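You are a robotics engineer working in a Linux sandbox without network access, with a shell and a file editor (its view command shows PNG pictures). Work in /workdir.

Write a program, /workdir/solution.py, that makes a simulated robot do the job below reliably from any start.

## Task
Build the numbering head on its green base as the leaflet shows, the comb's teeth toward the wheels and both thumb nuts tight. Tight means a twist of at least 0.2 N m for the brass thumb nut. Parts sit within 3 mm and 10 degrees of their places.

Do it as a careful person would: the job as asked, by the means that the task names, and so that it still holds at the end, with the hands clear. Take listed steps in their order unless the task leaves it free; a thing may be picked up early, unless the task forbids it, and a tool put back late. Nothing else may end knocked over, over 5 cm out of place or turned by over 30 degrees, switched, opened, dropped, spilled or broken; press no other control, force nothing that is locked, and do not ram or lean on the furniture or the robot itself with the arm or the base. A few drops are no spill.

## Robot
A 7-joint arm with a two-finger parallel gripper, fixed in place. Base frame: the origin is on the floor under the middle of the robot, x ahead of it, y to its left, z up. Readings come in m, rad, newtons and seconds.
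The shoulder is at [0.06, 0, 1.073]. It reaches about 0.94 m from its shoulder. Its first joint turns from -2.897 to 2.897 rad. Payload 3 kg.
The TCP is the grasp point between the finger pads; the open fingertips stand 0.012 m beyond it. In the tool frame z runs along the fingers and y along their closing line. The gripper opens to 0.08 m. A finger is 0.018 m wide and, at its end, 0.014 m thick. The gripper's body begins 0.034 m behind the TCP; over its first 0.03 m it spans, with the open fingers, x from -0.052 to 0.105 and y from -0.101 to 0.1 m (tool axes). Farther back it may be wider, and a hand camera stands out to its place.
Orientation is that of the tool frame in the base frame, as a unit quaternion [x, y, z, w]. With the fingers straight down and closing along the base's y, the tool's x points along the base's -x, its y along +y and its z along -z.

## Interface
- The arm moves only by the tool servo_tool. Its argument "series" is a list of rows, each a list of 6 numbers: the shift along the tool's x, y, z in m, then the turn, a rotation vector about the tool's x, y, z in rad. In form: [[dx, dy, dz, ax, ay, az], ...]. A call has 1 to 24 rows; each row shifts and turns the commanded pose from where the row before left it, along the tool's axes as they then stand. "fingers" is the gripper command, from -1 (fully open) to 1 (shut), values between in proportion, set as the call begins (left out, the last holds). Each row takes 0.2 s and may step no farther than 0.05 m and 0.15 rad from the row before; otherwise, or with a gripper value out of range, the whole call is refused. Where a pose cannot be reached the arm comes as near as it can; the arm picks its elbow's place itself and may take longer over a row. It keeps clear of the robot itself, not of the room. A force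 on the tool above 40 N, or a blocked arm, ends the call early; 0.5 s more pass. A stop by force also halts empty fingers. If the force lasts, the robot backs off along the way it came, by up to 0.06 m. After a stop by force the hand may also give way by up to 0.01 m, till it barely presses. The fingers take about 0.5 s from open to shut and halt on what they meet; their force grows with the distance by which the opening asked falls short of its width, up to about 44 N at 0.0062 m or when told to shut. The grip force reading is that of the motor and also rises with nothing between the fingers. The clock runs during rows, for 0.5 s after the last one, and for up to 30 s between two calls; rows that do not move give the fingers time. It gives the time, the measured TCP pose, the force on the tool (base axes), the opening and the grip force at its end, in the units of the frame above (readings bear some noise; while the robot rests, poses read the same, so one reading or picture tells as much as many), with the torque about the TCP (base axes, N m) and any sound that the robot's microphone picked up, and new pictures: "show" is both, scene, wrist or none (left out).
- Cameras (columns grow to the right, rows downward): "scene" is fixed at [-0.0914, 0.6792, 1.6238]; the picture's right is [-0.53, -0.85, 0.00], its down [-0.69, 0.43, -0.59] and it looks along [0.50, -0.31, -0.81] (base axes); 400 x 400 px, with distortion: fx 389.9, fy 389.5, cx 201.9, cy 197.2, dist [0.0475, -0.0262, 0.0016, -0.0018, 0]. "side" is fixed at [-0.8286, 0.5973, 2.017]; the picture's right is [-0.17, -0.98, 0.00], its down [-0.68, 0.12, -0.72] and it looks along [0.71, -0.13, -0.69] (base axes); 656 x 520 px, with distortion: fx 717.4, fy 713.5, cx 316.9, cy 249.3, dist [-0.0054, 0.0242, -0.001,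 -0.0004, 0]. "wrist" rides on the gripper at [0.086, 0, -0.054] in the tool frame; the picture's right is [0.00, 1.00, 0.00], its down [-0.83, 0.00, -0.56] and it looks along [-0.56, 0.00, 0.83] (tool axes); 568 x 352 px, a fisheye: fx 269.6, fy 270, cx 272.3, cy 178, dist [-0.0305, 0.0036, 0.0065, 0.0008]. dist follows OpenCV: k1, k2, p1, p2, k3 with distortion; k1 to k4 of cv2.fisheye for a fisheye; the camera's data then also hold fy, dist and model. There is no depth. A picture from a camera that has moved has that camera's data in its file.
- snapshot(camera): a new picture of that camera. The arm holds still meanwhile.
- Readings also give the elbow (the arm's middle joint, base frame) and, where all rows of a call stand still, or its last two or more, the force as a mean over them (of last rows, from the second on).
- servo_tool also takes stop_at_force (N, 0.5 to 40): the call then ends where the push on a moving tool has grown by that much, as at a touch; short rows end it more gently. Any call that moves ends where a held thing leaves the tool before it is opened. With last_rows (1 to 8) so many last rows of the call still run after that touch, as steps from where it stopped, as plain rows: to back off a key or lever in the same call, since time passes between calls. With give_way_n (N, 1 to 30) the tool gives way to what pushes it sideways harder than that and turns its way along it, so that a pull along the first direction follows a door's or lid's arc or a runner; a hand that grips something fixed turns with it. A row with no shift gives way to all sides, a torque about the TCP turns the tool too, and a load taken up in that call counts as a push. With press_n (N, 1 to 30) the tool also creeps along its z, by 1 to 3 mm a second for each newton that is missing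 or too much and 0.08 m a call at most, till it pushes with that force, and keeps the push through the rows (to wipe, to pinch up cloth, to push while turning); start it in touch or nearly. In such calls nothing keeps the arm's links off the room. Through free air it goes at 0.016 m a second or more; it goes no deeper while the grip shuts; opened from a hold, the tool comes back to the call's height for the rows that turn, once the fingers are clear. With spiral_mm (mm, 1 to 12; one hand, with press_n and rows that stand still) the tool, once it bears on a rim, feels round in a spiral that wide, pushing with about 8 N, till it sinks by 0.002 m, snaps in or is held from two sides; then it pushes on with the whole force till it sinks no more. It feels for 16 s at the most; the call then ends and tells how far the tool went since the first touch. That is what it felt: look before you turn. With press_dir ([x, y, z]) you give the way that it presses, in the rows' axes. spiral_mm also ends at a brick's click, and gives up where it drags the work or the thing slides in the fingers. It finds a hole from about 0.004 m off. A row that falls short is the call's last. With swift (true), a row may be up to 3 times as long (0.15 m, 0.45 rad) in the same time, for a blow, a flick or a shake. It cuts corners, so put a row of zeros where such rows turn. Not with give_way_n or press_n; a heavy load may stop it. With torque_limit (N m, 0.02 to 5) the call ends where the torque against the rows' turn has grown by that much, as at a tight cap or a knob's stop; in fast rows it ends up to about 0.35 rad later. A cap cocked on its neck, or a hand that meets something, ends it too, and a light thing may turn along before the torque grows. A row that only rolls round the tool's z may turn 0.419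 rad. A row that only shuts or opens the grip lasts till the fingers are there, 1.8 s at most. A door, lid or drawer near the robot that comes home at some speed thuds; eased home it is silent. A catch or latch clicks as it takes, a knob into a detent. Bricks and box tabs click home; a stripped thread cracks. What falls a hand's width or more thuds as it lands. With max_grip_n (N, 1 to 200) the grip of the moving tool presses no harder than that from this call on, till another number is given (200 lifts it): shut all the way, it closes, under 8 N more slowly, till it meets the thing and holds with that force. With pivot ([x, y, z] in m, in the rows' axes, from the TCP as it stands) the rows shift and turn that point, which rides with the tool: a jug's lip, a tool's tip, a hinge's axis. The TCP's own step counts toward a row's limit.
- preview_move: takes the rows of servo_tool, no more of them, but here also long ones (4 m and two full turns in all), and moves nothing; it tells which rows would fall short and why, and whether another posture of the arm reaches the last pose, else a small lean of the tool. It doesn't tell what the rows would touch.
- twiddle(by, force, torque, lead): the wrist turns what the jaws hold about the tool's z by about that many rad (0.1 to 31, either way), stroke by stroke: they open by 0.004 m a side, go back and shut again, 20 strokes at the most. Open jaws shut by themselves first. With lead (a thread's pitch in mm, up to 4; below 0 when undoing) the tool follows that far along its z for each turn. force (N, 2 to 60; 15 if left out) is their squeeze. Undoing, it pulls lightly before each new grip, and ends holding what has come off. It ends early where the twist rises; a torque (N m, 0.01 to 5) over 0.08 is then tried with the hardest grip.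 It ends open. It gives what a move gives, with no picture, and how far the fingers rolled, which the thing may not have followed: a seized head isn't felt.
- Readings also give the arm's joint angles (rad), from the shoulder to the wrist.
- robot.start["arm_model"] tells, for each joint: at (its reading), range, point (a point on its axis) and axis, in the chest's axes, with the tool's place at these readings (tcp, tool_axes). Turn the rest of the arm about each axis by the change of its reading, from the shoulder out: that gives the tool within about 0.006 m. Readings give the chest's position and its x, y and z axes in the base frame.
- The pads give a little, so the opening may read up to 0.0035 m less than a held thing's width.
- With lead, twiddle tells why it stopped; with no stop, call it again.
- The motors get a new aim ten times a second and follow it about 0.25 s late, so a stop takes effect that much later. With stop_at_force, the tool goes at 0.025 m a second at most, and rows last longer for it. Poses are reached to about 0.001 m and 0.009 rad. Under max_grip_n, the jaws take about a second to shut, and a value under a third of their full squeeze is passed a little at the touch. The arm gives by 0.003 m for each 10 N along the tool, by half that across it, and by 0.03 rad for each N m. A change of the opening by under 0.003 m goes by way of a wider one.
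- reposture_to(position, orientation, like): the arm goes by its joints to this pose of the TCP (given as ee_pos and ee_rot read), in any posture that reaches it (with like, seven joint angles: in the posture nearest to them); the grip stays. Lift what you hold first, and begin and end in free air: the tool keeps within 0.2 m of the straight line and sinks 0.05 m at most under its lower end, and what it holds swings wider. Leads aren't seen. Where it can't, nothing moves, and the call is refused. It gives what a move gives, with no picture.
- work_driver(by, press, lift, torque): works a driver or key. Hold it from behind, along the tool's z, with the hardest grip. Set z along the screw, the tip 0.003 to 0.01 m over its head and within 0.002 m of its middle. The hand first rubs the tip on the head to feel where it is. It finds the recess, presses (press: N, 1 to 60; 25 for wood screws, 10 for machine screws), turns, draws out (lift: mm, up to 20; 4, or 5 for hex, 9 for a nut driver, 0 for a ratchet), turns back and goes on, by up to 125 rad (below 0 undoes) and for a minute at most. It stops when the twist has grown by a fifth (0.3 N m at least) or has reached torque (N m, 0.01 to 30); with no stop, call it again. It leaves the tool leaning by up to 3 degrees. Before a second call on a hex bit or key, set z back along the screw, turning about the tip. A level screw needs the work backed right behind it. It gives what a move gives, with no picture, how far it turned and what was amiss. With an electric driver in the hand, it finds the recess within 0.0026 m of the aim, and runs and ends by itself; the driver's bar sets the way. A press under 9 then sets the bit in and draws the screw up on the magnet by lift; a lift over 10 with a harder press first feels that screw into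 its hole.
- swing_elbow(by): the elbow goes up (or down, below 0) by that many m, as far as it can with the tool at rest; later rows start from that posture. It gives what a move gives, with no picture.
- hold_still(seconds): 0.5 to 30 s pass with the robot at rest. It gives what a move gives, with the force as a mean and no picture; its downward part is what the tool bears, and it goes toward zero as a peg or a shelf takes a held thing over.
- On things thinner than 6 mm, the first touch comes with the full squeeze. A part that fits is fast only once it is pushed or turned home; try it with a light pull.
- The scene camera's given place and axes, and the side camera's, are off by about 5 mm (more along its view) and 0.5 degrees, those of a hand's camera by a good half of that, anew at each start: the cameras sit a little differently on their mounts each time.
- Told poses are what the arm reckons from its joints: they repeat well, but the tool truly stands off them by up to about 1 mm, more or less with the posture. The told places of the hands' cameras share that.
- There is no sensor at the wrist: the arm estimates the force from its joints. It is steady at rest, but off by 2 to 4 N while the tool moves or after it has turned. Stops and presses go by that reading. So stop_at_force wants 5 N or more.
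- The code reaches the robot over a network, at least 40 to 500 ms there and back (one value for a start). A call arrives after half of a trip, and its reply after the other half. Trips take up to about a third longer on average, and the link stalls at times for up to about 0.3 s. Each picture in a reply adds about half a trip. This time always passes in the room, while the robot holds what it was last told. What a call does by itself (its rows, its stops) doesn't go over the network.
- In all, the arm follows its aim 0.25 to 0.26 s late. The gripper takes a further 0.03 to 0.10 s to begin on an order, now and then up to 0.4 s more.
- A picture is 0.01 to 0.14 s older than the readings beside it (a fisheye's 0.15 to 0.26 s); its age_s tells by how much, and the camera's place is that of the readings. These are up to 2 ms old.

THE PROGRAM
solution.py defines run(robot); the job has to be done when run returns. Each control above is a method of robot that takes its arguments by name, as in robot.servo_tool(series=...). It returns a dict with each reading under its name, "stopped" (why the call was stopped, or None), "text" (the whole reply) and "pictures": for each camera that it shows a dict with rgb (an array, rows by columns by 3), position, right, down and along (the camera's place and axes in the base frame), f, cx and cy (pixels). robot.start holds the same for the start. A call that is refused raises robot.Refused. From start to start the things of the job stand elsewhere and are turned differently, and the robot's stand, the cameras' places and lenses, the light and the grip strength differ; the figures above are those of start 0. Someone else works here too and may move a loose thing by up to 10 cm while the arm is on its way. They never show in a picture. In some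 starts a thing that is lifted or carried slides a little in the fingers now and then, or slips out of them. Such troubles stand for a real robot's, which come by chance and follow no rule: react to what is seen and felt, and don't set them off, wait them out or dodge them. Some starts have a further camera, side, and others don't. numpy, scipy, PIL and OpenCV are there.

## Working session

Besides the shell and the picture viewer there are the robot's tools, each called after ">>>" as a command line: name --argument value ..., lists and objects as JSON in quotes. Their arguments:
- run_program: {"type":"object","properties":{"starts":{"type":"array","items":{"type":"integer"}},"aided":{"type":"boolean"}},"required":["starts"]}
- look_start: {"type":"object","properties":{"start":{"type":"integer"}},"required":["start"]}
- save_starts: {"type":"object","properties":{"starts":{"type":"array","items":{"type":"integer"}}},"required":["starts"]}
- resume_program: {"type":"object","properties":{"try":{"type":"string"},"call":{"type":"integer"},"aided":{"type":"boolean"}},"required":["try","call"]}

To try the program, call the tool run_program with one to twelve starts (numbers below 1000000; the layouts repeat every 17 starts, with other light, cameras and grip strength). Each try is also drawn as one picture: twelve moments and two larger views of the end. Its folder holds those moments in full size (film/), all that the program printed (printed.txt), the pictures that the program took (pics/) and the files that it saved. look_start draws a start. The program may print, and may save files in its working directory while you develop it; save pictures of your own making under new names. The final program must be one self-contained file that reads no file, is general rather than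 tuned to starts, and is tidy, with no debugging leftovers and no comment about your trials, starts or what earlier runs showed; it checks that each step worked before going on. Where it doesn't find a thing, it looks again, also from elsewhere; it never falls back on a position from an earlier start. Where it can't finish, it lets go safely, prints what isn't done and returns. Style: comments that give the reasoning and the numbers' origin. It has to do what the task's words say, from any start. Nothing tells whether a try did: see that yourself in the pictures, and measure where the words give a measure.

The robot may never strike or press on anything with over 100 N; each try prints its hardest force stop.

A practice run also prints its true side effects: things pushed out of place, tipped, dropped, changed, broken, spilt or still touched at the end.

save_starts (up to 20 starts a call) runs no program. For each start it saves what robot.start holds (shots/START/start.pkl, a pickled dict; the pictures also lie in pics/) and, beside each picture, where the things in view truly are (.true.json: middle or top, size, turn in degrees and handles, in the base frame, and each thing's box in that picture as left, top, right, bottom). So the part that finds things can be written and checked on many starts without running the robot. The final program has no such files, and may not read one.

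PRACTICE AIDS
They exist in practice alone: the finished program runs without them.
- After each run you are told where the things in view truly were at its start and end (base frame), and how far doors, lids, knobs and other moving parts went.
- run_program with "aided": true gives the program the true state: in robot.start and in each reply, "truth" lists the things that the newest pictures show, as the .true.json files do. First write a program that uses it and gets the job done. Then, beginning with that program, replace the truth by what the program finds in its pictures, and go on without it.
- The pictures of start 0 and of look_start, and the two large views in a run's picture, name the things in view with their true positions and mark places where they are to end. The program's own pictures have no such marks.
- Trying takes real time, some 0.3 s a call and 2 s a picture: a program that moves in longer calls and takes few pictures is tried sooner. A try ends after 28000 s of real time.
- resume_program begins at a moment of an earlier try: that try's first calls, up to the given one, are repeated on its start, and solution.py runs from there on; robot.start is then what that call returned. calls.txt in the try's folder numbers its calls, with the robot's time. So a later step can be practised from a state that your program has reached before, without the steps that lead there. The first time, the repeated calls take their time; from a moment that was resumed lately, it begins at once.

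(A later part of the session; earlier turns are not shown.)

```bash
cd /workdir && cat src/p4* src/p5* src/p6*
```

```text
class Arm:
    """Moves the tool to poses in the base frame, takes pictures and keeps the newest readings."""

    def __init__(self, robot):
        self.robot = robot
        self.take_over(robot.start)
        self.mount = self.pose.inverse() @ View(robot.start["pictures"]["wrist"]).eye
        model = robot.start["arm_model"]
        _, shoulder, _, elbow, wrist, _, _ = np.array(model["point"]) + robot.start["chest position"]
        self.shoulder = shoulder
        # The last 15 mm of its length need a straight elbow, where the arm follows badly.
        self.length = np.linalg.norm(elbow - shoulder) + np.linalg.norm(wrist - elbow) - 15 * MM
        x, y, z = self.pose.into(wrist)
        self.wrist_back, self.wrist_aside = -z, np.hypot(x, y)
        # The yaw, counted from the arm's bearing, at which the last joint is in mid-range.
        self.mid_yaw = -np.mean(model["range"][-1])

    @property
    def pose(self):
        return Frame(self.now["ee_pos"], Rotation.from_quat(self.now["ee_rot"]).as_matrix())

    @property
    def opening(self):
        return self.now["opening"]

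    def take_over(self, reply):
        """Goes on from the readings after a call whose commanded pose isn't known."""
        self.now = reply
        self.aim, self.settled = self.pose, 1

    def spare_reach(self, pose):
        flange = pose.into(self.shoulder) + (0, 0, self.wrist_back)
        return self.length - np.hypot(np.hypot(*flange[:2]) - self.wrist_aside, flange[2])

    def yaw_and_lean(self, pose):
        """The hand's yaw from the middle of the last joint's range, and its lean as a rotation vector."""
        lean = swing(-UP, pose.R[:, 2])
        yaw = bearing(-(turn(-lean) @ pose.R)[:, 0])
        return wrap(yaw - bearing(pose.p - self.shoulder) - self.mid_yaw), lean

    def between(self, a, b):
        """Poses, one row apart, on the line from a to b. The hand turns the way that its last joint can."""
        (yaw_a, lean_a), (yaw_b, lean_b) = self.yaw_and_lean(a), self.yaw_and_lean(b)
        first = bearing(a.p - self.shoulder)
        spin = yaw_b - yaw_a + wrap(bearing(b.p - self.shoulder) - first)
        n = int(max(np.linalg.norm(b.p - a.p) / 0.047, (abs(spin) + np.linalg.norm(lean_b - lean_a)) / 0.14)) + 1
        return [Frame(a.p + s * (b.p - a.p),
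                      turn(lean_a + s * (lean_b - lean_a)) @ tool_axes(first + self.mid_yaw + yaw_a + s * spin))
                for s in np.arange(1, n + 1) / n]

    def rows(self, goals, step):
        """Rows along straight lines from the commanded pose through the goals."""
        rows, at = [], self.aim
        for goal in goals:
            shift, spin = goal.p - at.p, rotvec(at.R.T @ goal.R)
            n = int(np.ceil(max(np.linalg.norm(shift) / step, np.linalg.norm(spin) / 0.145, 1)))
            rows += [np.r_[(at.R @ turn(spin * i / n)).T @ shift / n, spin / n].tolist() for i in range(n)]
            at = goal
        return rows

    def go(self, *goals, step=0.048, still=0, **options):
        """Moves through the goals, and tells whether the tool arrived."""
        rows = self.rows(goals, step) + [STILL] * still
        for i in range(0, len(rows), 24):
            self.now = self.robot.servo_tool(series=rows[i:i + 24], **options)
            if self.now["stopped"]:
                break
        miss = goals[-1].inverse() @ self.pose
        error = np.r_[miss.p, rotvec(miss.R)]
        if self.now["stopped"] or np.linalg.norm(error[:3]) > 6 * MM or np.linalg.norm(error[3:]) > 0.04:
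            LOG('   short', self.now["stopped"], error * 1e3, self.now["wrist_force"], self.now["joint angles"])  #DEV
            self.take_over(self.now)
            return False
        # Rows add to the commanded pose, which isn't told: it lies between the goal and the reading.
        self.settled = min(self.settled + 1, 4)
        self.aim = goals[-1].nudged(error / self.settled)
        return True

    def grip(self, opening, force=200):
        """Sets the fingers, with the tool at rest; an opening of 0 grips with that force, or all they have."""
        self.now = self.robot.servo_tool(series=[STILL] * (2 if force == 200 else 6), fingers=fingers_for(opening), max_grip_n=force)

    def look(self):
        picture = self.robot.snapshot(camera="wrist")["pictures"]["wrist"]
        return View(picture).ride(self.pose, self.mount, self.opening)

    def aimed_at(self, point, distance, R):
        """The pose that has this point in the middle of the picture, drawn in where it is out of reach."""
        pose = Frame(point - R @ self.mount.out([0, 0, distance]), R)
        for _ in range(40):
            if self.spare_reach(pose) > 15 * MM:
                break
            pose = pose.moved(0.01 * heading(bearing(self.shoulder - pose.p)))
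        return pose


def fingers_for(opening):
    return float(np.clip(1 - opening / 0.04, -1, 1))


class Kind:
    """What is known of one sort of part. Measures are given in mm from the middle of its top face.

    rests:   the height of its top face over the table where it waits
    repeats: how often its outline repeats in a full turn; 0 for round
    pinch:   how far under the top face the pads meet it, and how far beyond the TCP
    least:   the least share of its edges that a near picture has to bear out
    colour:  a test of its redness, yellowness and brightness (see `tint`)
    """

    def __init__(self, name, outline, height, holes, rests, repeats, pinch, least, colour):
        self.name, self.repeats, self.least, self.colour = name, repeats, least, colour
        self.height, self.rests, self.pinch = height * MM, rests * MM, np.multiply(pinch, MM)
        self.radius, self.width = np.linalg.norm(outline, axis=1).max() * MM, np.ptp(outline[:, 1]) * MM
        self.flat_sides = len(outline) == 4
        self.tall = self.height > 2 * self.radius
        self.shape = Shape().prism(outline, 0, -height)
        for hole in holes:
            self.shape.rim(hole)
        self.body = self.shape.points
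        # Where its colour is read: on the top face or, as that is small and may glare, half way down.
        ring = 0.75 * np.r_[outline, (outline + np.roll(outline, 1, 0)) / 2]
        self.face = np.c_[ring, np.full(len(ring), -height / 2 * self.tall)] * MM

    def spins(self):
        """Turns about its axis that are about 3 mm apart at its rim."""
        return np.arange(0, 2 * np.pi / self.repeats, 3 * MM / self.radius) if self.repeats else [0.0]


def is_black(red, yellow, bright):
    return bright < 80


def is_steel(red, yellow, bright):
    return bright > 80 and abs(red) < 0.2 and abs(yellow) < 0.2


def is_brass(red, yellow, bright):
    return yellow > 0.25 and red < 0.55


def is_blue(red, yellow, bright):
    return red < 0.05 and yellow < 0.08


def is_red(red, yellow, bright):
    return red > 0.55


# The parts' measures were taken from close pictures and from the fingers' opening.
SAW = np.hstack([polygon(15.5, 10), polygon(12.9, 10, start=0.11)]).reshape(-1, 2)
BORE = [polygon(4.4, 12)]
RATCHET = Kind("black ratchet", SAW, 4, BORE, 25, 10, (2, 6), 0.27, is_black)
STEEL = Kind("steel wheel", polygon(19), 8, BORE, 29, 0, (4, 6), 0.43, is_steel)
BRASS = Kind("brass wheel", polygon(19), 8, BORE, 29, 0, (4, 6), 0.43, is_brass)
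SLEEVE = Kind("sleeve", polygon(10, 24), 70, [polygon(3.4, 12)], 70, 0, (14, 4), 0.42, is_brass)
COMB = Kind("comb", rectangle(10, 10), 70, [rectangle(4.4, 4.4)], 70, 4, (14, 4), 0.38, is_blue)
PLATE = Kind("top plate", rectangle(58, 16), 6, BORE + [polygon(3.6, 12, x) for x in (-43, 43)], 22, 2, (3, 6), 0.43, is_red)
NUT = Kind("thumb nut", polygon(13, 24), 14, [polygon(3.1, 12)], 14, 0, (7, 8), 0.33, is_brass)

# The comb's five grey teeth point along its x, 12 mm apart like the ratchets that they face.
TEETH = Shape(behind=MM * np.array([(-10.5, -10.5, -70), (10.5, 10.5, 0.5)]))
for level, side in itertools.product(-19.5 - 12 * np.arange(5), (-1, 1)):
    TEETH.line(np.array([11, 5.7 * side, level]), np.array([22, 0.5 * side, level]), UP, -UP)
COMB.body = np.r_[COMB.body, TEETH.points]

# The base, from the middle of its red plate's top, 30 mm over the table; x runs to the square post.
BASE_HEIGHT, POST_PITCH, POST_TIP = 30 * MM, 43 * MM, 84 * MM
BASE = Shape().rim(rectangle(57.7, 15.8)).prism(polygon(4), 76, 8, ends=False)
for bolt in rectangle(60, 36):
    BASE.rim(polygon(4, 12, *bolt), -3.9)
SIDE_POSTS = Shape().prism(rectangle(4, 4, 43), 70, 4).prism(polygon(3, 24, -43), 78, 4, ends=False)
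LEAFLET = 0.42, 0.30    # an A3 sheet on a stand


def seat(along, top, spin=0.0):
    return Frame((along, 0, top * MM), turn_z(spin))


# The leaflet's steps: each part and the place of its top face on the base.
STEPS = [step for i in range(5) for step in ((RATCHET, seat(0, 12 * i + 4)), (STEEL, seat(0, 12 * i + 12)))]
STEPS += [(BRASS, seat(0, 68)), (SLEEVE, seat(-POST_PITCH, 70)), (COMB, seat(POST_PITCH, 70, np.pi)),
          (PLATE, seat(0, 76)), (NUT, seat(-POST_PITCH, 90)), (NUT, seat(POST_PITCH, 90))]


class Part:
    """A part, where it lies, and the pictures in which it was found there."""

    def __init__(self, kind, frame, views=()):
        self.kind, self.frame, self.views = kind, frame, list(views)

    @property
    def points(self):
        return self.frame.out(self.kind.body)

    @property
    def middle(self):
        return self.frame.out([0, 0, -self.kind.height / 2])


def top_grid(frame, half_x, half_y, cell):
    """Points that cover a rectangle in a frame's plane, as a picture's rows and columns."""
    x, y = np.meshgrid(np.arange(-half_x, half_x, cell), np.arange(-half_y, half_y, cell))
    return frame.out(np.dstack([x, y, 0 * x]))


def tint(rgb):
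    """Redness and yellowness as logs of ratios, which shade doesn't change, and the brightness."""
    logs = np.log(rgb + 8)
    return logs[..., 0] - logs[..., 1], logs[..., 1] - logs[..., 2], rgb.mean(-1)


def has_colour(kind, views, frame):
    tints = [tint(np.median(rgb[seen], 0)) for rgb, seen in (v.colours(frame.out(kind.face)) for v in views)
             if seen.mean() > 0.6]
    return bool(tints) and kind.colour(*np.mean(tints, 0))


def base_match(views, centre, half):
    """The level placement, near a centre, that looks most like a red bar on a green block, and its score."""
    cell = 4 * MM
    grid = top_grid(Frame(centre), half, half, cell)
    yaws, window = np.arange(0, np.pi, 0.13), top_grid(Frame(), 0.12, 0.121, cell)
    scores = np.zeros((len(yaws), *grid.shape[:2]))
    for view in views:
        rgb, seen = view.colours(grid)
        redness, yellowness, _ = tint(rgb)
        red = np.clip((redness - 0.2) / 0.3, 0, 1) * np.clip((0.45 - yellowness) / 0.2, 0, 1) * seen
        green = np.clip(yellowness - redness, -0.1, 0.5) * (redness < 0.1) * seen
        for score, yaw in zip(scores, yaws):
            x, y, _ = abs(window @ turn_z(yaw) / MM).transpose(2, 0, 1)
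            bar, block = (x < 56) & (y < 14), (x < 68) & (y < 44) & (y > 20)
            around = (x < 95) & (y < 75) & ((x > 80) | (y > 60))
            red_bar, green_block = (cv2.filter2D(np.float32(image), -1, inner / inner.sum() - outer / outer.sum())
                                    for image, inner, outer in ((red, bar, block), (green, block, around)))
            score += np.maximum(red_bar, 0) * np.maximum(green_block, 0)
    best = np.unravel_index(scores.argmax(), scores.shape)
    return scores[best], Frame(grid[best[1:]], turn_z(yaws[best[0]]))


def edge_field(views, grid):
    """How clearly and which way edges run in the grid's plane, with their angles doubled.

    Edges that aren't in that plane fall apart from view to view and average out."""
    field, count = 0, 0
    for view in views:
        colours, seen = view.colours(grid)
        gx, gy = (cv2.Scharr(colours, -1, dx, 1 - dx) / 32 for dx in (1, 0))
        xx, yy, xy = (cv2.GaussianBlur((a * b).sum(2), (0, 0), 0.7) for a, b in ((gx, gx), (gy, gy), (gx, gy)))
        field = field + np.dstack([xx - yy, 2 * xy]) * (seen / (xx + yy + 2 * FAINT ** 2))[..., None]
        count = count + seen
    return np.float32(field / np.maximum(count, min(len(views), 2))[..., None])


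def outline_matches(kind, views, area, half_x, half_y, most):
    """The placements in the area's plane where the kind's top face fits the edges best."""
    cell = 1.5 * MM
    grid = top_grid(area, half_x, half_y, cell)
    field = edge_field(views, grid)
    rows = kind.shape.rows
    rows = rows[rows[:, 8] > 0.5]
    n = int(kind.radius / cell) + 2
    scores = []
    for spin in kind.spins():
        x, y = np.round(rows[:, :3] @ turn_z(spin).T / cell + n).astype(int).T[:2]
        angle = 2 * (np.arctan2(rows[:, 4], rows[:, 3]) + spin)
        stencil = np.zeros((2, 2 * n + 1, 2 * n + 1), np.float32)
        np.add.at(stencil, (slice(None), y, x), -np.array([np.cos(angle), np.sin(angle)]) / len(rows))
        scores.append(sum(cv2.filter2D(field[..., i], -1, stencil[i]) for i in (0, 1)))
    best, spin = np.max(scores, 0), np.array(kind.spins())[np.argmax(scores, 0)]
    peaks = np.argwhere((best > 0.2) & (best == cv2.dilate(best, np.ones((15, 15)))))
    peaks = sorted(map(tuple, peaks), key=lambda at: -best[at])[:most]
    return [Frame(grid[at], area.R @ turn_z(spin[at])) for at in peaks]


def best_fit(kind, views, guesses, shift, rise, tilt=0.0, reaches=(4, 3, 2, 1.5, 1.5)):
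    """Fits a part from each guess, within these spreads; gives the best support and its placement."""
    sigma = [shift, shift, rise, tilt, tilt, 0.1 * bool(kind.repeats)]
    return max((fit(kind.shape, views, guess, sigma, reaches) for guess in guesses), key=first)


def teeth_evidence(views, frame):
    """How much the pictures speak for teeth on a comb's +x side: by their edges, and by their being grey."""
    edges, greys = np.concatenate([borne_out(TEETH, view, frame) for view in views]), []
    for view in views:
        points = TEETH.facing(frame.into(view.eye.p))[0] * (1, 0, 1)
        rgb, seen = view.colours(frame.out(points))
        red, yellow, _ = tint(rgb[seen])
        greys.append(np.exp(-0.5 * ((red + yellow) / 0.1) ** 2))
    return (edges.sum() + 0.5 * np.concatenate(greys).sum()) / (len(edges) + 10)


def teeth_side(views, frame):
    """The comb's frame with x toward its teeth, and by how much that side beats the next likeliest."""
    sides = [frame.spun(quarter * np.pi / 2) for quarter in range(4)]
    (second, _), (best, side) = sorted(((teeth_evidence(views, side), side) for side in sides), key=first)[-2:]
    return side, best - second


def marked_points(views):
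    """The places of marks, such as print, that show in two pictures from different sides."""
    sift, marks, points = cv2.SIFT_create(), [], []
    for view in views:
        keys, looks = sift.detectAndCompute(np.uint8(view.rgb.mean(2)), np.uint8(view.depth > 1))
        if len(keys) > 1:
            marks.append((view.eye.p, view.rays([key.pt for key in keys]) @ view.eye.R.T, looks))
    for (p, rays_p, looks_p), (q, rays_q, looks_q) in itertools.combinations(marks, 2):
        for pair, runner_up in cv2.BFMatcher().knnMatch(looks_p, looks_q, k=2):
            s, t = rays_p[pair.queryIdx], rays_q[pair.trainIdx]
            across = np.cross(s, t)
            if pair.distance < 0.8 * runner_up.distance and np.linalg.norm(across) > 0.15:
                far_p, far_q, gap = np.linalg.solve(np.c_[s, -t, unit(across)], q - p)
                if min(far_p, far_q) > 0.05 and abs(gap) < 2 * MM:
                    points.append(p + far_p * s)
    return np.reshape(points, (-1, 3))


def find_leaflet(views, base):
    """The middle of the leaning leaflet, z out of its face; None if the pictures don't show it."""
    table = base.p[2] - BASE_HEIGHT
    points = marked_points(views)
    away = np.linalg.norm((points - base.p)[:, :2], axis=1)
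    points, printed = points[(points[:, 2] > table + 15 * MM) & (away > 0.09) & (away < 0.7)], []
    for a, b, c in np.random.default_rng(0).choice(points, (800, 3)) if len(points) else []:
        normal = unit(np.cross(b - a, c - a))
        on = points[abs((points - a) @ normal) < 3 * MM]
        if 0.2 < abs(normal[2]) < 0.8 and len(on) > len(printed):
            printed = on
    if len(printed) < 25:
        return None
    centre = printed.mean(0)
    normal = np.linalg.svd(printed - centre, full_matrices=False)[2][2]
    normal *= np.sign(normal[2])
    level = unit(np.cross(UP, normal))
    up_slope = np.cross(normal, level)
    foot = Frame(centre + up_slope * (table - centre[2]) / up_slope[2], np.c_[level, up_slope, normal])
    # The print doesn't show how far the sheet goes, so its two side edges are looked for.
    cell = 3 * MM
    edges = edge_field(views, top_grid(foot.moved(0.09 * up_slope), 0.4, 0.08, cell))[..., 0].mean(0)
    span = round(LEAFLET[0] / cell)
    middles = np.arange(len(edges) - span) * cell - 0.4 + LEAFLET[0] / 2
    left, right = np.percentile(foot.into(printed)[:, 0], (2, 98))
    covers = (middles - left < LEAFLET[0] / 2) & (right - middles < LEAFLET[0] / 2)
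    return foot.nudged([middles[np.argmax(edges[:-span] + edges[span:] + covers)], LEAFLET[1] / 2, 0, 0, 0, 0])
```

```bash
cd /workdir && cat src/p7* src/p8*
```

```text
# The base as the hand may meet it: its three posts, and the tops of its red plate and green block.
POSTS = np.array([(x * POST_PITCH + u, v, z) for x in (-1, 0, 1) for u, v in polygon(4 * MM, 6)
                  for z in np.arange(POST_TIP, 0, -5 * MM)])
BLOCK = np.r_[top_grid(Frame(), 58 * MM, 16 * MM, 5 * MM).reshape(-1, 3),
              top_grid(Frame(-4 * MM * UP), 76 * MM, 51 * MM, 6 * MM).reshape(-1, 3)]


def obstacle(points, margin):
    """Points, each with the distance that the hand should keep from it."""
    points = np.reshape(points, (-1, 3))
    return np.c_[points, np.full(len(points), margin * MM)]


class Bench:
    """What is on the table, and where that and the arm's reach let the hand go.

    Each obstacle's margin is about three times the doubt about its place."""

    def __init__(self, arm, base, leaflet):
        self.arm, self.base = arm, base
        self.table, self.tips = base.p[2] - BASE_HEIGHT, base.p[2] + POST_TIP
        self.loose, self.built, self.raised = [], [], np.zeros((0, 3))
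        sheet = top_grid(leaflet, LEAFLET[0] / 2, LEAFLET[1] / 2, 10 * MM).reshape(-1, 3)
        # The stand's back leg mirrors the sheet about its top edge.
        back = heading(bearing(leaflet.R[:, 1]))
        leg = sheet + 2 * np.outer((leaflet.out([0, LEAFLET[1] / 2, 0]) - sheet) @ back, back)
        self.fixed = np.r_[obstacle(sheet, 12), obstacle(leg[::3], 20)]

    def move_base(self, base):
        base = Frame(at_height(base.p, self.base.p[2]), turn_z(bearing(base.R[:, 0])))
        for part in self.built:
            part.frame = base @ self.base.inverse() @ part.frame
        self.base = base

    def obstacles(self, near, without=None, reach=0.22):
        found = [self.fixed, obstacle(self.raised, 3), obstacle(self.base.out(POSTS), 5), obstacle(self.base.out(BLOCK), 3)]
        found += [obstacle(part.points, 3) for part in self.built]
        found = np.concatenate(found + [obstacle(part.points, 8) for part in self.loose if part is not without])
        return found[np.linalg.norm(found[:, :2] - near[:2], axis=1) < reach]

    def room(self, pose, boxes, obstacles):
        """The least distance of boxes on the tool from the obstacles and the table, in margins."""
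        q = pose.into(obstacles[:, :3])
        gaps = np.maximum(np.maximum(boxes[:, :1] - q, q - boxes[:, 1:]), 0)
        nearest = np.sqrt(np.einsum("bnk,bnk->bn", gaps, gaps).min(0)) / obstacles[:, 3]
        return nearest.min(initial=(lowest(pose, boxes) - self.table) / (3 * MM))

    def strain(self, pose, yaw=None):
        """How awkward a pose is for the arm; infinite where it is out of reach or the last joint's range."""
        (turned, lean), spare = self.arm.yaw_and_lean(pose), self.arm.spare_reach(pose)
        if spare < 0 or abs(turned) > 2.6 - 0.5 * np.linalg.norm(lean) or np.linalg.norm(lean) > 1.1:
            return np.inf
        wanted = -self.arm.mid_yaw if yaw is None else yaw
        return np.linalg.norm(lean) + 0.05 * abs(turned - wanted) + 0.4 * max(0, 1 - spare / (15 * MM))

    def grips(self, part, upright):
        """Each way to take hold of a part, as (cost, pose, opening), from the best on."""
        kind, ways = part.kind, []
        sides = kind.repeats or 24
        for side, pitch in itertools.product(range(sides), [0] if upright else np.arange(-6, 7) * 0.13):
            closing = part.frame.spun(side * 2 * np.pi / sides).R[:, 1]
            if abs(closing[2]) < 0.5:
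                across = unit(np.cross(UP, closing))
                R = np.c_[across, closing, np.cross(across, closing)] @ turn([0, pitch, 0])
                # A shallower grip, or a narrower opening, is less sure but needs less room.
                for less, slack in itertools.product(np.arange(4) * (3 if kind.tall else 1.3), (20, 10)):
                    pose = Frame(part.frame.out([0, 0, less * MM - kind.pinch[0]]) - kind.pinch[1] * R[:, 2], R)
                    cost = self.strain(pose) + less * (0.02 if kind.tall else 0.1) + 0.03 * (20 - slack)
                    ways.append((cost + abs(closing[2]), pose, kind.width + slack * MM))
        others = self.obstacles(part.frame.p, part)
        around = np.r_[others, obstacle(part.points, 3)]
        teeth = obstacle(part.frame.out(TEETH.points if kind is COMB else np.zeros((0, 3))), 3)
        good = []
        for cost, pose, opening in sorted(ways, key=first):
            if cost > min([np.inf] + [way[0] + 0.7 for way in good]) or np.isinf(cost):
                break
            room = min(self.room(pose, hand_boxes(opening), around), self.room(pose, hand_boxes(kind.width), teeth))
            if room > 0.3:
                good.append((cost + 2 * max(0, 1 - room), pose, opening))
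        return sorted(good, key=first)

    def release(self, kind, held, goal, yaw=None):
        """The best pose to let a held part go at its goal, as (cost, pose); None if there is none.

        Where the hand doesn't fit there, it lets go as little higher as it can and the post guides the part."""
        on_post = flat_distance(goal.p, self.base.p) < 2 * POST_PITCH
        turns = {COMB: 1, PLATE: 2}.get(kind, 24) if on_post else 24
        poses = [goal.spun(i * 2 * np.pi / turns) @ held.inverse() for i in range(turns)]
        poses = sorted(((self.strain(pose, yaw), pose) for pose in poses), key=first)
        boxes = np.r_[hand_boxes(kind.width - 2 * MM), hand_boxes(kind.width + RELEASE)]
        around, best = self.obstacles(goal.p), (np.inf, None)
        for drop in np.arange(0, 62 if on_post and kind is not NUT else 1, 2):
            for strain, pose in poses:
                cost = strain + 0.02 * drop
                if cost < best[0]:
                    room = self.room(pose.raised(drop * MM), boxes, around)
                    if room > 0.25:
                        best = min(best, (cost + 2 * max(0, 1 - room), pose.raised(drop * MM)), key=first)
        return best if best[1] else None

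    def plan(self, part, goal):
        """The best grip that also lets the part be put at its goal, as (pose, opening); None if there is none."""
        # A nut is turned by the wrist, so it has to be held along the tool's axis.
        upright = part.kind is NUT and goal.p[2] > self.base.p[2]
        plans = []
        for cost, pose, opening in self.grips(part, upright)[:40]:
            release = self.release(part.kind, pose.inverse() @ part.frame, goal)
            if release:
                plans.append((cost + release[0], pose, opening))
            if len(plans) == (12 if part.kind.flat_sides else 2):
                break
        return min(plans, key=first)[1:] if plans else None

    def path(self, start, goal, boxes):
        """Poses up, across and down to a goal, with the crossing as low as leaves 15 mm of room to spare."""
        around = self.obstacles((start.p + goal.p) / 2, reach=0.25 + flat_distance(start.p, goal.p) / 2)
        # The crossing is always above the tallest loose part, as someone may have moved that.
        for level in self.table + np.arange(90, 330, 15) * MM:
            a, b = (pose.raised(max(0, level - lowest(pose, boxes))) for pose in (start, goal))
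            across = self.arm.between(a, b)
            if all(self.room(pose.raised(-15 * MM), boxes, around) >= 1 for pose in [a] + across):
                break
        return ([a] if a.p[2] > start.p[2] else []) + across + ([goal] if b.p[2] > goal.p[2] else [])


def lowest(pose, boxes):
    """The height of the lowest corner of boxes on the tool."""
    return pose.p[2] + (boxes * pose.R[2]).min(1).sum(1).min()


def locate_base(robot, arm):
    """Finds the base, and gives its rough frame and the hand's picture of it."""
    views = [View(picture) for name, picture in robot.start["pictures"].items() if name != "wrist"]
    start = bearing(arm.pose.p - arm.shoulder)
    for attempt in range(6):
        # The fixed cameras give the way to it; a bench's usual height will do to aim the hand's camera.
        score, base = base_match(views, at_height(arm.shoulder, 0.77), 0.95)
        if attempt and score < 0.05:
            base = Frame(at_height(arm.shoulder, 0.77) + 0.55 * heading(start + 0.7 * (attempt // 2) * (-1) ** attempt))
        R = tool_axes(bearing(base.p - arm.shoulder), 0.3)
        arm.go(*arm.between(arm.aim, arm.aimed_at(base.p, 0.48, R)), still=2)
        views.append(arm.look())
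        score, base = base_match(views[-1:], base.p, 0.4)
        LOG('base', score, base.p)  #DEV
        if score > 0.05:
            return base, views[-1]
        views.insert(0, View(robot.snapshot(camera="scene")["pictures"]["scene"]))
    raise Trouble("the green base is nowhere to be seen")


def facing_outward(arm, base):
    """The yaw across the base's row of posts that points away from the robot."""
    across = base.R[:, 1]
    return bearing(across * np.sign(across @ (base.p - arm.shoulder)))


def calibrate(arm, views, base):
    """Fits the base's place and the camera's mount together, from pictures with the hand turned differently."""
    def seen_as(x, i):
        return (views[i].tool.moved(x[12 + 3 * i:15 + 3 * i]) @ arm.mount.nudged(x[6:12])).inverse() @ base.nudged(x)

    # Spreads of the base's pose, of the mount's, and of the arm's own error at each picture.
    sigma = [0.01, 0.01, 0.005, 0, 0, 0.05] + [4 * MM] * 3 + [0.007] * 3 + [ARM_ERROR] * 3 * len(views)
    x = solve(BASE, views, seen_as, sigma, (18, 10, 5, 4, 3, 2, 1.5, 1.5))
    arm.mount = arm.mount.nudged(x[6:12])
    for i, view in enumerate(views):
        view.eye = view.tool.moved(x[12 + 3 * i:15 + 3 * i]) @ arm.mount
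    return base.nudged(x)


def raised_things(views, base):
    """Points on top of the wooden trays, which are 12 mm high and the only wide, warm-coloured things."""
    grid = top_grid(base.raised(12 * MM - BASE_HEIGHT), 0.55, 0.4, 6 * MM)
    warm, count = 0, 0
    for view in views:
        rgb, seen = view.colours(grid)
        red, yellow, _ = tint(rgb)
        warm, count = warm + seen * (red + yellow > 0.3), count + seen
    blobs = cv2.findContours(np.uint8(warm > 0.7 * count), cv2.RETR_EXTERNAL, cv2.CHAIN_APPROX_SIMPLE)[0]
    wood = np.zeros(grid.shape[:2], np.uint8)
    cv2.drawContours(wood, [blob for blob in blobs if cv2.contourArea(blob) > 40], -1, 1, cv2.FILLED)
    return grid[wood > 0]


def find_parts(kind, views, bench):
    """The parts of a kind that wait on the table, from the surest on."""
    found = []
    for guess in outline_matches(kind, views, bench.base.raised(kind.rests - BASE_HEIGHT), 0.55, 0.4, 14):
        score, frame = best_fit(kind, views, [guess], 2 * MM, MM, reaches=(3, 2, 1.5))
        on_base = (abs(bench.base.into(frame.p)[:2]) < (0.075, 0.05)).all()
        if score > 0.28 and not on_base and has_colour(kind, views, frame):
            found.append((score, Part(kind, teeth_side(views, frame)[0] if kind is COMB else frame, views)))
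    LOG('  found', kind.name, np.array(sorted(-s for s, _ in found)))  #DEV
    return [part for _, part in sorted(found, key=first, reverse=True)]


def follow_base(views, bench, others):
    """Corrects the base's place, and tells whether it was seen. It stands loose, and the arm errs by its posture."""
    shape, known, hiding = BASE, bench.base, bench.built
    for i, part in enumerate(bench.built):
        if part.kind is PLATE:
            shape, known, hiding = PLATE.shape, part.frame, bench.built[i + 1:]
    views = [view.behind(hiding + others) for view in views]
    score, frame = fit(shape, views, known, [2 * MM, 2 * MM, ARM_ERROR, 0, 0, 0.02], (4, 3, 2, 1.5))
    if score < 0.6:
        far = fit(shape, views, known, [6 * MM, 6 * MM, ARM_ERROR, 0, 0, 0.06], (12, 8, 4, 3, 2, 1.5))
        score, frame = far if far[0] > score + 0.05 else (score, frame)
    LOG('  base sup %.2f' % score, known.into(frame.p) * 1e3, '%.1f' % np.degrees(rotvec(known.R.T @ frame.R)[2]))  #DEV
    if score > 0.4:
        bench.move_base(frame @ known.inverse() @ bench.base)
    return score > 0.4


def fit_in_hand(kind, held, view):
    """Where a part is in the fingers: they centre it, but it may have slid or turned between the pads."""
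    def placed(x, start):
        return Frame(x[:3], turn([x[3], x[4], 0])) @ start.spun(x[5])

    def tried(start):
        eye = view.eye.inverse() @ view.tool
        x = solve(kind.shape, [view], lambda x, i: eye @ placed(x, start), sigma, (8, 4, 3, 2, 1.5, 1.5))
        return support(kind.shape, [view], [view.tool @ placed(x, start)]), placed(x, start)

    sigma = [2 * MM, 0.5 * MM, 2 * MM, 0.005, 0.04, 0.1 if kind is RATCHET else 0.01 * bool(kind.repeats)]
    best = tried(held)
    if best[0] < 0.4:
        slides = itertools.product((0, -5 * MM, 5 * MM), (0, 5 * MM), (0, -0.15, 0.15, -0.35, 0.35))
        best = max([tried(placed([x, 0, z, 0, pitch, 0], held)) for x, z, pitch in slides], key=first)
    return best
```

```bash
cd /workdir && cat src/p9*
```

```text
class Job:
    """Builds the numbering head, one part after the other, and checks each."""

    def __init__(self, robot):
        self.robot, self.arm = robot, Arm(robot)
        self.bench = None
        self.load = None        # the part in the fingers, with its frame in the tool's
        self.steps = list(STEPS)
        self.views, self.surveys = [], 0

    @property
    def goal(self):
        """Where the part of the present step belongs."""
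        return self.bench.base @ self.steps[0][1]

    # Moving

    def travel(self, goal, opening=None):
        """Goes to a pose clear of all that is known, and comes to rest there."""
        boxes = hand_boxes(self.arm.opening)
        options = {}
        if opening:
            boxes, options = np.r_[boxes, hand_boxes(opening)], {"fingers": fingers_for(opening)}
        if self.load:
            boxes = np.r_[boxes, [[self.load.points.min(0), self.load.points.max(0)]]]
        for _ in range(2):
            start = self.arm.aim
            path = self.bench.path(start, goal, boxes) if self.bench else self.arm.between(start, goal)
            arrived = self.arm.go(*path, still=2, **options)
            self.check_load()
            if arrived:
                return
        raise Trouble("the arm didn't get to its goal")

    def rise(self, height):
        self.arm.go(self.arm.aim.raised(height), step=0.015, still=2)

    def check_load(self):
        if self.load and self.arm.opening < self.load.kind.width - 8 * MM:
            self.load = None
            raise Trouble("it slipped out of the fingers")

    def look_at(self, point, distance, yaw, pitch):
        self.travel(self.arm.aimed_at(point, distance, tool_axes(yaw, pitch)), None if self.load else 0.08)
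        return self.arm.look()

    # Getting to know the table

    def overview(self, base):
        """Three pictures from along the table; each time from other places, in case a thing was hidden."""
        out = facing_outward(self.arm, base)
        ahead, twist, pitch = ((0, 0, 0.35), (0.07, 0.5, 0.2), (-0.05, -0.5, 0.2))[self.surveys % 3]
        self.surveys += 1
        table = Frame(base.p - BASE_HEIGHT * UP, turn_z(out))
        return [self.look_at(table.out([ahead, y, 0]), 0.36, out + twist * np.sign(y), pitch) for y in (-0.22, 0.03, 0.28)]

    def study_table(self):
        """Finds the base and the leaflet, and calibrates the hand's camera on the base."""
        arm = self.arm
        base, high = locate_base(self.robot, arm)
        wide, close = [high] + self.overview(base), []
        # Its height shows only now, from pictures that are far apart.
        _, base = max((base_match(wide, base.p + rise * UP, 0.16) for rise in np.arange(-8, 9) * 0.01), key=first)
        _, base = fit(BASE, wide, base, [0.01, 0.01, 0.01, 0, 0, 0.1], (12, 8, 4, 3, 2))
        out = facing_outward(arm, base)
        for turned, pitch, distance in ((-1.4, 0, 0.19), (0, 0.45, 0.24), (0, -0.25, 0.21), (1.4, 0, 0.19), (2.4, 0.1, 0.2)):
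            close.append(self.look_at(base.p + 0.03 * UP, distance, out + turned, pitch))
        base = calibrate(arm, wide + close, base)
        LOG('calibrated', base.p * 1e3, arm.mount.p * 1e3, np.array([support(BASE, [v], [base]) for v in wide + close]))  #DEV
        if support(BASE, close, [base] * len(close)) < 0.4:
            raise Trouble("the base doesn't look as it should")
        base = max((base, base.spun(np.pi)), key=lambda frame: support(SIDE_POSTS, close, [frame] * len(close)))
        leaflet = find_leaflet(wide + close, base)
        while leaflet is None and self.surveys < 3:
            wide += self.overview(base)
            leaflet = find_leaflet(wide + close, base)
        if leaflet is None:
            raise Trouble("the leaflet, which the hand has to keep clear of, wasn't found")
        LOG('leaflet', base.into(leaflet.p), leaflet.R[:, 2])  #DEV
        self.bench = Bench(arm, base, leaflet)
        self.take_stock(wide[1:4])

    def take_stock(self, views):
        """Notes where the parts that are still needed lie."""
        bench, self.views = self.bench, views
        bench.raised = raised_things(views, bench.base)
        needed = [kind for kind, _ in self.steps]
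        if self.load:
            needed.remove(self.load.kind)
        known, bench.loose = bench.loose, []
        for kind in dict.fromkeys(needed):
            found = find_parts(kind, views, bench)
            found += [old for old in known if old.kind is kind and all(flat_distance(old.middle, new.middle) > 0.02 for new in found)]
            bench.loose += found[:needed.count(kind)]
        STOCK(bench)  #DEV

    # Fetching a part

    def candidates(self, kind):
        """The known parts of a kind, nearest to the robot first; looks around where none is known."""
        for attempt in range(4):
            parts = [part for part in self.bench.loose if part.kind is kind]
            if parts:
                return sorted(parts, key=lambda part: flat_distance(part.middle, self.arm.shoulder))
            if attempt < 3:
                self.take_stock(self.overview(self.bench.base))
        raise Trouble("it is nowhere to be seen")

    def fetch(self, kind):
        """Takes a part so that it can go to its goal, by way of a free spot where no single grip does that."""
        for _ in range(3):
            parts = self.candidates(kind)
            for part in parts:
                if self.pick(part, self.goal):
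                    return
            spot = self.free_spot(kind)
            if not any(self.pick(part, spot) for part in parts):
                break
            self.set_down(spot)
        raise Trouble("no grip on it is within reach and clear of other things")

    def pick(self, part, goal):
        """Looks at a part closely, grips and lifts it. False if there is no way to, from where it lies."""
        arm, kind = self.arm, part.kind
        for _ in range(3):
            plan = self.bench.plan(part, goal)
            if plan is None:
                return False
            pose, opening = plan
            self.travel(pose.raised(part.points[:, 2].max() + 18 * MM - lowest(pose, hand_boxes(opening))), opening)
            before = part.frame
            self.look_closely(part)
            change = before.inverse() @ part.frame
            if np.linalg.norm(change.p) < 4 * MM and np.linalg.norm(rotvec(change.R)) < 0.2:
                break
        else:
            raise Trouble("it doesn't stay where it was seen")
        pose = part.frame @ before.inverse() @ pose
        LOG(' pick', kind.name, 'yaw %.2f lean %.2f spare %.0f' % (arm.yaw_and_lean(pose)[0], np.linalg.norm(arm.yaw_and_lean(pose)[1]), arm.spare_reach(pose) * 1e3), 'open', opening)  #DEV
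        self.bench.loose.remove(part)
        if not arm.go(Frame(at_height(pose.p, arm.aim.p[2] - 5 * MM), pose.R), pose, step=0.005, stop_at_force=9):
            raise Trouble("the fingers met something on the way down")
        arm.grip(0)
        if not kind.width - 6 * MM < arm.opening < kind.width + 3 * MM:
            raise Trouble("the fingers didn't close on it")
        held = arm.pose.inverse() @ part.frame
        self.load = Part(kind, held.moved([0, -held.out([0, 0, -kind.pinch[0]])[1], 0]), part.views)
        if kind is PLATE:
            self.bench.fixed = np.r_[self.bench.fixed, obstacle(part.points - kind.height * UP, 3)]
        arm.go(arm.aim.raised(15 * MM), step=0.008)
        self.check_load()
        return True

    def look_closely(self, part):
        """Corrects a part's place from a near picture; forgets the part if it is no longer there."""
        view = self.arm.look()
        score, frame = best_fit(part.kind, [view], [part.frame], 4 * MM, 0.7 * MM, reaches=(10, 5, 3, 2, 1.5))
        LOG(' hover', part.kind.name, 'sup %.2f' % score, (frame.p - part.frame.p) * 1e3, ERR(part.kind, frame))  #DEV
        NOTE('hover', part.kind.name, frame, self.arm.mount)  #DEV
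        if score < part.kind.least:
            self.bench.loose.remove(part)
            raise Trouble("it is no longer where it was")
        part.frame, part.views = frame, part.views + [view]
        if part.kind is COMB:
            part.frame, margin = teeth_side(part.views, frame)
            LOG('  teeth margin %.2f' % margin)  #DEV

    def free_spot(self, kind):
        """A place on the bare table, well within reach and as far from everything as can be."""
        bench = self.bench
        grid = top_grid(Frame(at_height(bench.base.p, bench.table)), 0.3, 0.3, 0.01)
        samples = [view.colours(grid) for view in self.views]
        bare = np.any([seen for _, seen in samples], 0)
        for rgb, seen in samples:
            shade = np.dstack(tint(rgb)[:2])
            bare &= ~seen | (np.linalg.norm(shade - np.median(shade[seen], 0), axis=2) < 0.15)
        spots = grid[cv2.erode(np.uint8(bare), np.ones((9, 9))) > 0]
        spots = [spot for spot in spots if 0.38 < flat_distance(spot, self.arm.shoulder) < 0.7]
        if not spots:
            raise Trouble("there is no free spot on the table")
        things = bench.obstacles(bench.base.p, reach=0.6)[::3]
        # Things over 40 mm high get in the way of the hand's body, and so count from 70 mm farther.
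        extra = 0.07 * (things[:, 2] > bench.table + 0.04)
        spot = max(spots, key=lambda p: min((np.linalg.norm(things[:, :2] - p[:2], axis=1) - extra).min(), 0.07)
                   - 0.05 * flat_distance(p, bench.base.p))
        return Frame(spot + kind.height * UP)

    # Putting it down

    def bring(self, spot=None):
        """Takes the load to just over its post, or over a spot, looks how it is held now, and gives the release."""
        arm, bench, load = self.arm, self.bench, self.load
        top = bench.table + 10 * MM if spot else bench.tips
        for _ in range(4):
            goal = spot or self.goal
            release = bench.release(load.kind, load.frame, goal, 2.2 if load.kind is NUT and not spot else None)
            if release is None:
                return None
            pose = release[1]
            self.travel(pose.raised(top + 14 * MM - pose.out(load.points)[:, 2].min()))
            view = arm.look()
            score, held = fit_in_hand(load.kind, load.frame, view)
            LOG(' hand sup %.2f' % score, (held.p - load.frame.p) * 1e3, np.degrees(rotvec(held.R @ load.frame.R.T)), ERR(load.kind, arm.pose @ held), 'op', arm.opening)  #DEV
            NOTE('hand', load.kind.name, arm.pose @ held, arm.mount, arm.pose @ load.frame)  #DEV
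            if score < 0.2:
                raise Trouble("it can't be made out in the fingers")
            if not spot and not follow_base([view], bench, [Part(load.kind, arm.pose @ held)]):
                self.take_stock(self.overview(bench.base))
                continue
            better = (spot or self.goal) @ goal.inverse() @ pose @ load.frame @ held.inverse()
            change, load.frame = pose.inverse() @ better, held
            if np.linalg.norm(change.p) < 3 * MM and np.hypot(*rotvec(change.R)[:2]) < 0.06:
                return better
        raise Trouble("it doesn't stay lined up")

    def lower(self, pose, top, force=8):
        """Lines the load up just over a height, and lowers it to a pose till it meets something."""
        over = pose.raised(top + 5 * MM - pose.out(self.load.points)[:, 2].min())
        self.arm.go(over, step=0.01, still=1)
        arrived = self.arm.go(pose, step=0.005, stop_at_force=force)
        self.check_load()
        return arrived

    def let_go(self, kind):
        """Opens the fingers and lifts them over the posts' tips."""
        arm = self.arm
        arm.grip(kind.width + RELEASE)
        self.load = None
        self.rise(max(self.bench.tips + 20 * MM - lowest(arm.aim, hand_boxes(arm.opening)), 25 * MM))

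    def set_down(self, spot):
        """Stands the load on the table, to take a new grip on it."""
        load, table = self.load, self.bench.table
        pose = self.bring(spot)
        if pose is None:
            raise Trouble("it can't be set down as it is held")
        self.lower(pose.raised(-MM), table, force=6)
        frame = self.arm.pose @ load.frame
        self.let_go(load.kind)
        self.bench.loose.append(Part(load.kind, Frame(at_height(frame.p, spot.p[2]), turn_z(bearing(frame.R[:, 0])))))

    def depth(self):
        """How far the load reaches below the posts' tips."""
        return self.bench.tips - self.arm.pose.out(self.load.points)[:, 2].min()

    def thread(self, kind):
        """Slips the load over its post, as far as the hand can follow it."""
        for nudge in NUDGES:
            pose = self.bring()
            if pose is None:
                self.set_down(self.free_spot(kind))
                raise Trouble("it needs a new grip")
            pose = pose.moved(nudge)
            arrived = self.lower(pose, self.bench.tips, force=6 if kind is NUT else 8)
            LOG(' thread', arrived, 'depth %.1f' % (self.depth() * 1e3), 'drop %.0f' % (((pose @ self.load.frame).p - self.goal.p)[2] * 1e3), 'F', self.arm.now["wrist_force"], 'yaw %.2f' % self.arm.yaw_and_lean(pose)[0])  #DEV
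            if kind is NUT:
                entered = self.start_nut(pose)
            elif kind.tall:
                entered = arrived or self.feel_in(pose)
            else:
                entered = arrived or self.depth() > 9 * MM
            if entered:
                return
            self.rise(max(self.depth(), 0) + 12 * MM)
        raise Trouble("it doesn't go over its post")

    def feel_in(self, pose):
        """Feels over the shoulder 14 mm down a side post, on which the sleeve and the comb have hardly any play."""
        arm = self.arm
        down = (arm.pose.R.T @ -UP).tolist()
        arm.take_over(self.robot.servo_tool(series=[STILL] * 2, press_n=8, spiral_mm=3, press_dir=down))
        self.check_load()
        LOG('  spiral depth %.1f' % (self.depth() * 1e3), arm.now["stopped"], arm.now["wrist_force"], arm.now["t"])  #DEV
        if self.depth() < 24 * MM:
            return False
        arm.go(Frame(at_height(arm.aim.p, pose.p[2] + MM), arm.aim.R), step=0.005, stop_at_force=8)
        return True

    # The thumb nuts

    def start_nut(self, pose):
        """Gives a nut that rests on its stud two thirds of a turn; a light pull tells if the thread has caught."""
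        arm = self.arm
        axis, start = Frame(at_height((pose @ self.load.frame).p, 0)), Frame(at_height(pose.p, arm.pose.p[2]), pose.R)
        arm.go(*[axis.spun(-angle) @ axis.inverse() @ start for angle in np.arange(0.14, 4.3, 0.14)], press_n=5)
        arm.take_over(arm.now)
        self.check_load()
        low = arm.pose
        arm.go(low.raised(8 * MM), step=0.002, stop_at_force=6)
        caught = arm.pose.p[2] - low.p[2] < 2 * MM
        LOG('  turned, sank %.1f' % ((start.p[2] - low.p[2]) * 1e3), 'caught', caught, 'rose %.1f' % ((arm.pose.p[2] - low.p[2]) * 1e3), arm.now["wrist_force"])  #DEV
        self.check_load()
        if caught:
            arm.go(low)
        return caught

    def reach_round_nut(self, frame):
        """Lowers the open fingers round a nut on its stud. Held off its middle, it would drag the base along."""
        arm = self.arm
        # From this yaw the last joint has room for a half turn.
        R = tool_axes(bearing(frame.p - arm.shoulder) + arm.mid_yaw + 0.4)
        self.travel(Frame(at_height(frame.p, max(arm.aim.p[2], frame.p[2] + 20 * MM)), R))
        if not arm.go(Frame(frame.p + MM * UP, R), step=0.005, stop_at_force=9):
            raise Trouble("the fingers met something on the way down")

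    def nut_holds(self):
        """Twists a nut with the full grip, and tells whether it stood still.

        The fingers slip round it only at about 0.3 N m. Then its twelve corners push them
        apart by 1.7 mm, once in 0.52 rad; while it turns along, their opening doesn't change."""
        arm, openings = self.arm, []
        arm.grip(0, force=28)
        for _ in range(6):
            arm.go(arm.aim.spun(0.11), still=1)
            openings.append(arm.opening)
            LOG('   twist', arm.now["torque"][2], arm.opening, arm.now["grip_force"], np.hypot(*arm.now["wrist_force"][:2]).round(1), NUTYAW())  #DEV
        arm.grip(NUT.width + RELEASE)
        arm.go(arm.aim.spun(-0.66))
        return np.ptp(openings) > 0.7 * MM

    def tighten(self, frame):
        """Runs a started nut down its thread, of 1 mm pitch, till it sits on the plate and takes the twist."""
        arm, tight = self.arm, False
        for _ in range(8):
            self.reach_round_nut(frame)
            if frame.p[2] - self.goal.p[2] < 2.5 * MM:
                tight = self.nut_holds() and self.nut_holds()
            if not tight:
                arm.take_over(self.robot.twiddle(by=31, force=15, torque=0.15, lead=1.0))
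                LOG(' twiddle', arm.now["stopped"], arm.now.get("fingers rolled"), arm.now.get("strokes"), NUTYAW(), 't', arm.now["t"])  #DEV
            self.let_go(NUT)
            frame = self.find_on_post(NUT)
            if frame is None:
                raise Trouble("it came off its stud")
            if tight and frame.p[2] - self.goal.p[2] < 3 * MM:
                return
            tight = False
            if QUICK: return  #DEV
        raise Trouble("it doesn't come tight")

    # The whole job

    def find_on_post(self, kind):
        """Looks for a part on its post, from its seat up; None if two more looks from other sides don't show it."""
        bench = self.bench
        for turned in (None, 0.0, 0.9):
            if turned is None:
                view = self.arm.look()
            else:
                view = self.look_at(self.goal.p, 0.2, facing_outward(self.arm, bench.base) + turned, 0.1)
            follow_base([view], bench, [Part(kind, self.goal)])
            seated = [self.goal.spun(spin) for spin in kind.spins()] if kind is RATCHET else [self.goal]
            heights = np.arange(0, bench.tips + kind.height - self.goal.p[2], 3 * MM)
            for rises in (heights[:4 if kind is NUT else 1], heights):
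                guesses = [frame.raised(rise) for frame in seated for rise in rises]
                score, frame = best_fit(kind, [view], guesses, 0.5 * MM, 1.5 * MM, reaches=(3, 2, 1.5, 1.5))
                LOG(' seat sup %.2f' % score, (frame.p - self.goal.p) * 1e3, has_colour(kind, [view], frame), ERR(kind, frame), 't', self.arm.now["t"])  #DEV
                NOTE('seat', kind.name, frame, self.arm.mount)  #DEV
                if score > kind.least and has_colour(kind, [view], frame):
                    return frame
        return None

    def install(self, kind):
        on_post = None
        for _ in range(6):
            try:
                if on_post is None:
                    if not self.load:
                        self.fetch(kind)
                    self.thread(kind)
                    self.let_go(kind)
                    on_post = self.find_on_post(kind)
                if on_post is None:
                    raise Trouble("it isn't on its post")
                if kind is NUT:
                    return self.tighten(on_post)
                if on_post.p[2] - self.goal.p[2] < 2.5 * MM:
                    return
                self.bench.loose.append(Part(kind, on_post))
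                on_post = None
                self.pick(self.bench.loose[-1], self.goal)
            except Trouble as trouble:
                print(f"{kind.name}: {trouble}")
                LOG('TROUBLE', kind.name, trouble, 'call', len(REC.log) - 1, self.arm.now.get('sound'))  #DEV
                if not self.load:
                    self.arm.grip(max(self.arm.opening, kind.width + RELEASE))
                self.rise(30 * MM)
                if not self.load:
                    at_base = flat_distance(self.arm.pose.p, self.goal.p) < 0.06
                    on_post = self.find_on_post(kind) if at_base else None
                    if on_post is None:
                        SEARCH(self, kind)  #DEV
        raise Trouble(f"gave up on the {kind.name}")

    def build(self):
        self.study_table()
        while self.steps:
            kind = self.steps[0][0]
            LOG('STEP', 17 - len(self.steps), kind.name, 'call', len(REC.log) - 1)  #DEV
            SAVE(self)  #DEV
            self.install(kind)
            self.bench.built.append(Part(kind, self.goal))
            self.steps.pop(0)


def run(robot):
    job = Job(robot)
    try:
        job.build()
        print("The numbering head is built and both thumb nuts are tight.")
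    except Trouble as trouble:
        print(f"Stopped: {trouble}. Not fitted: {', '.join(kind.name for kind, _ in job.steps)}.")
    job.rise(0.08)
```

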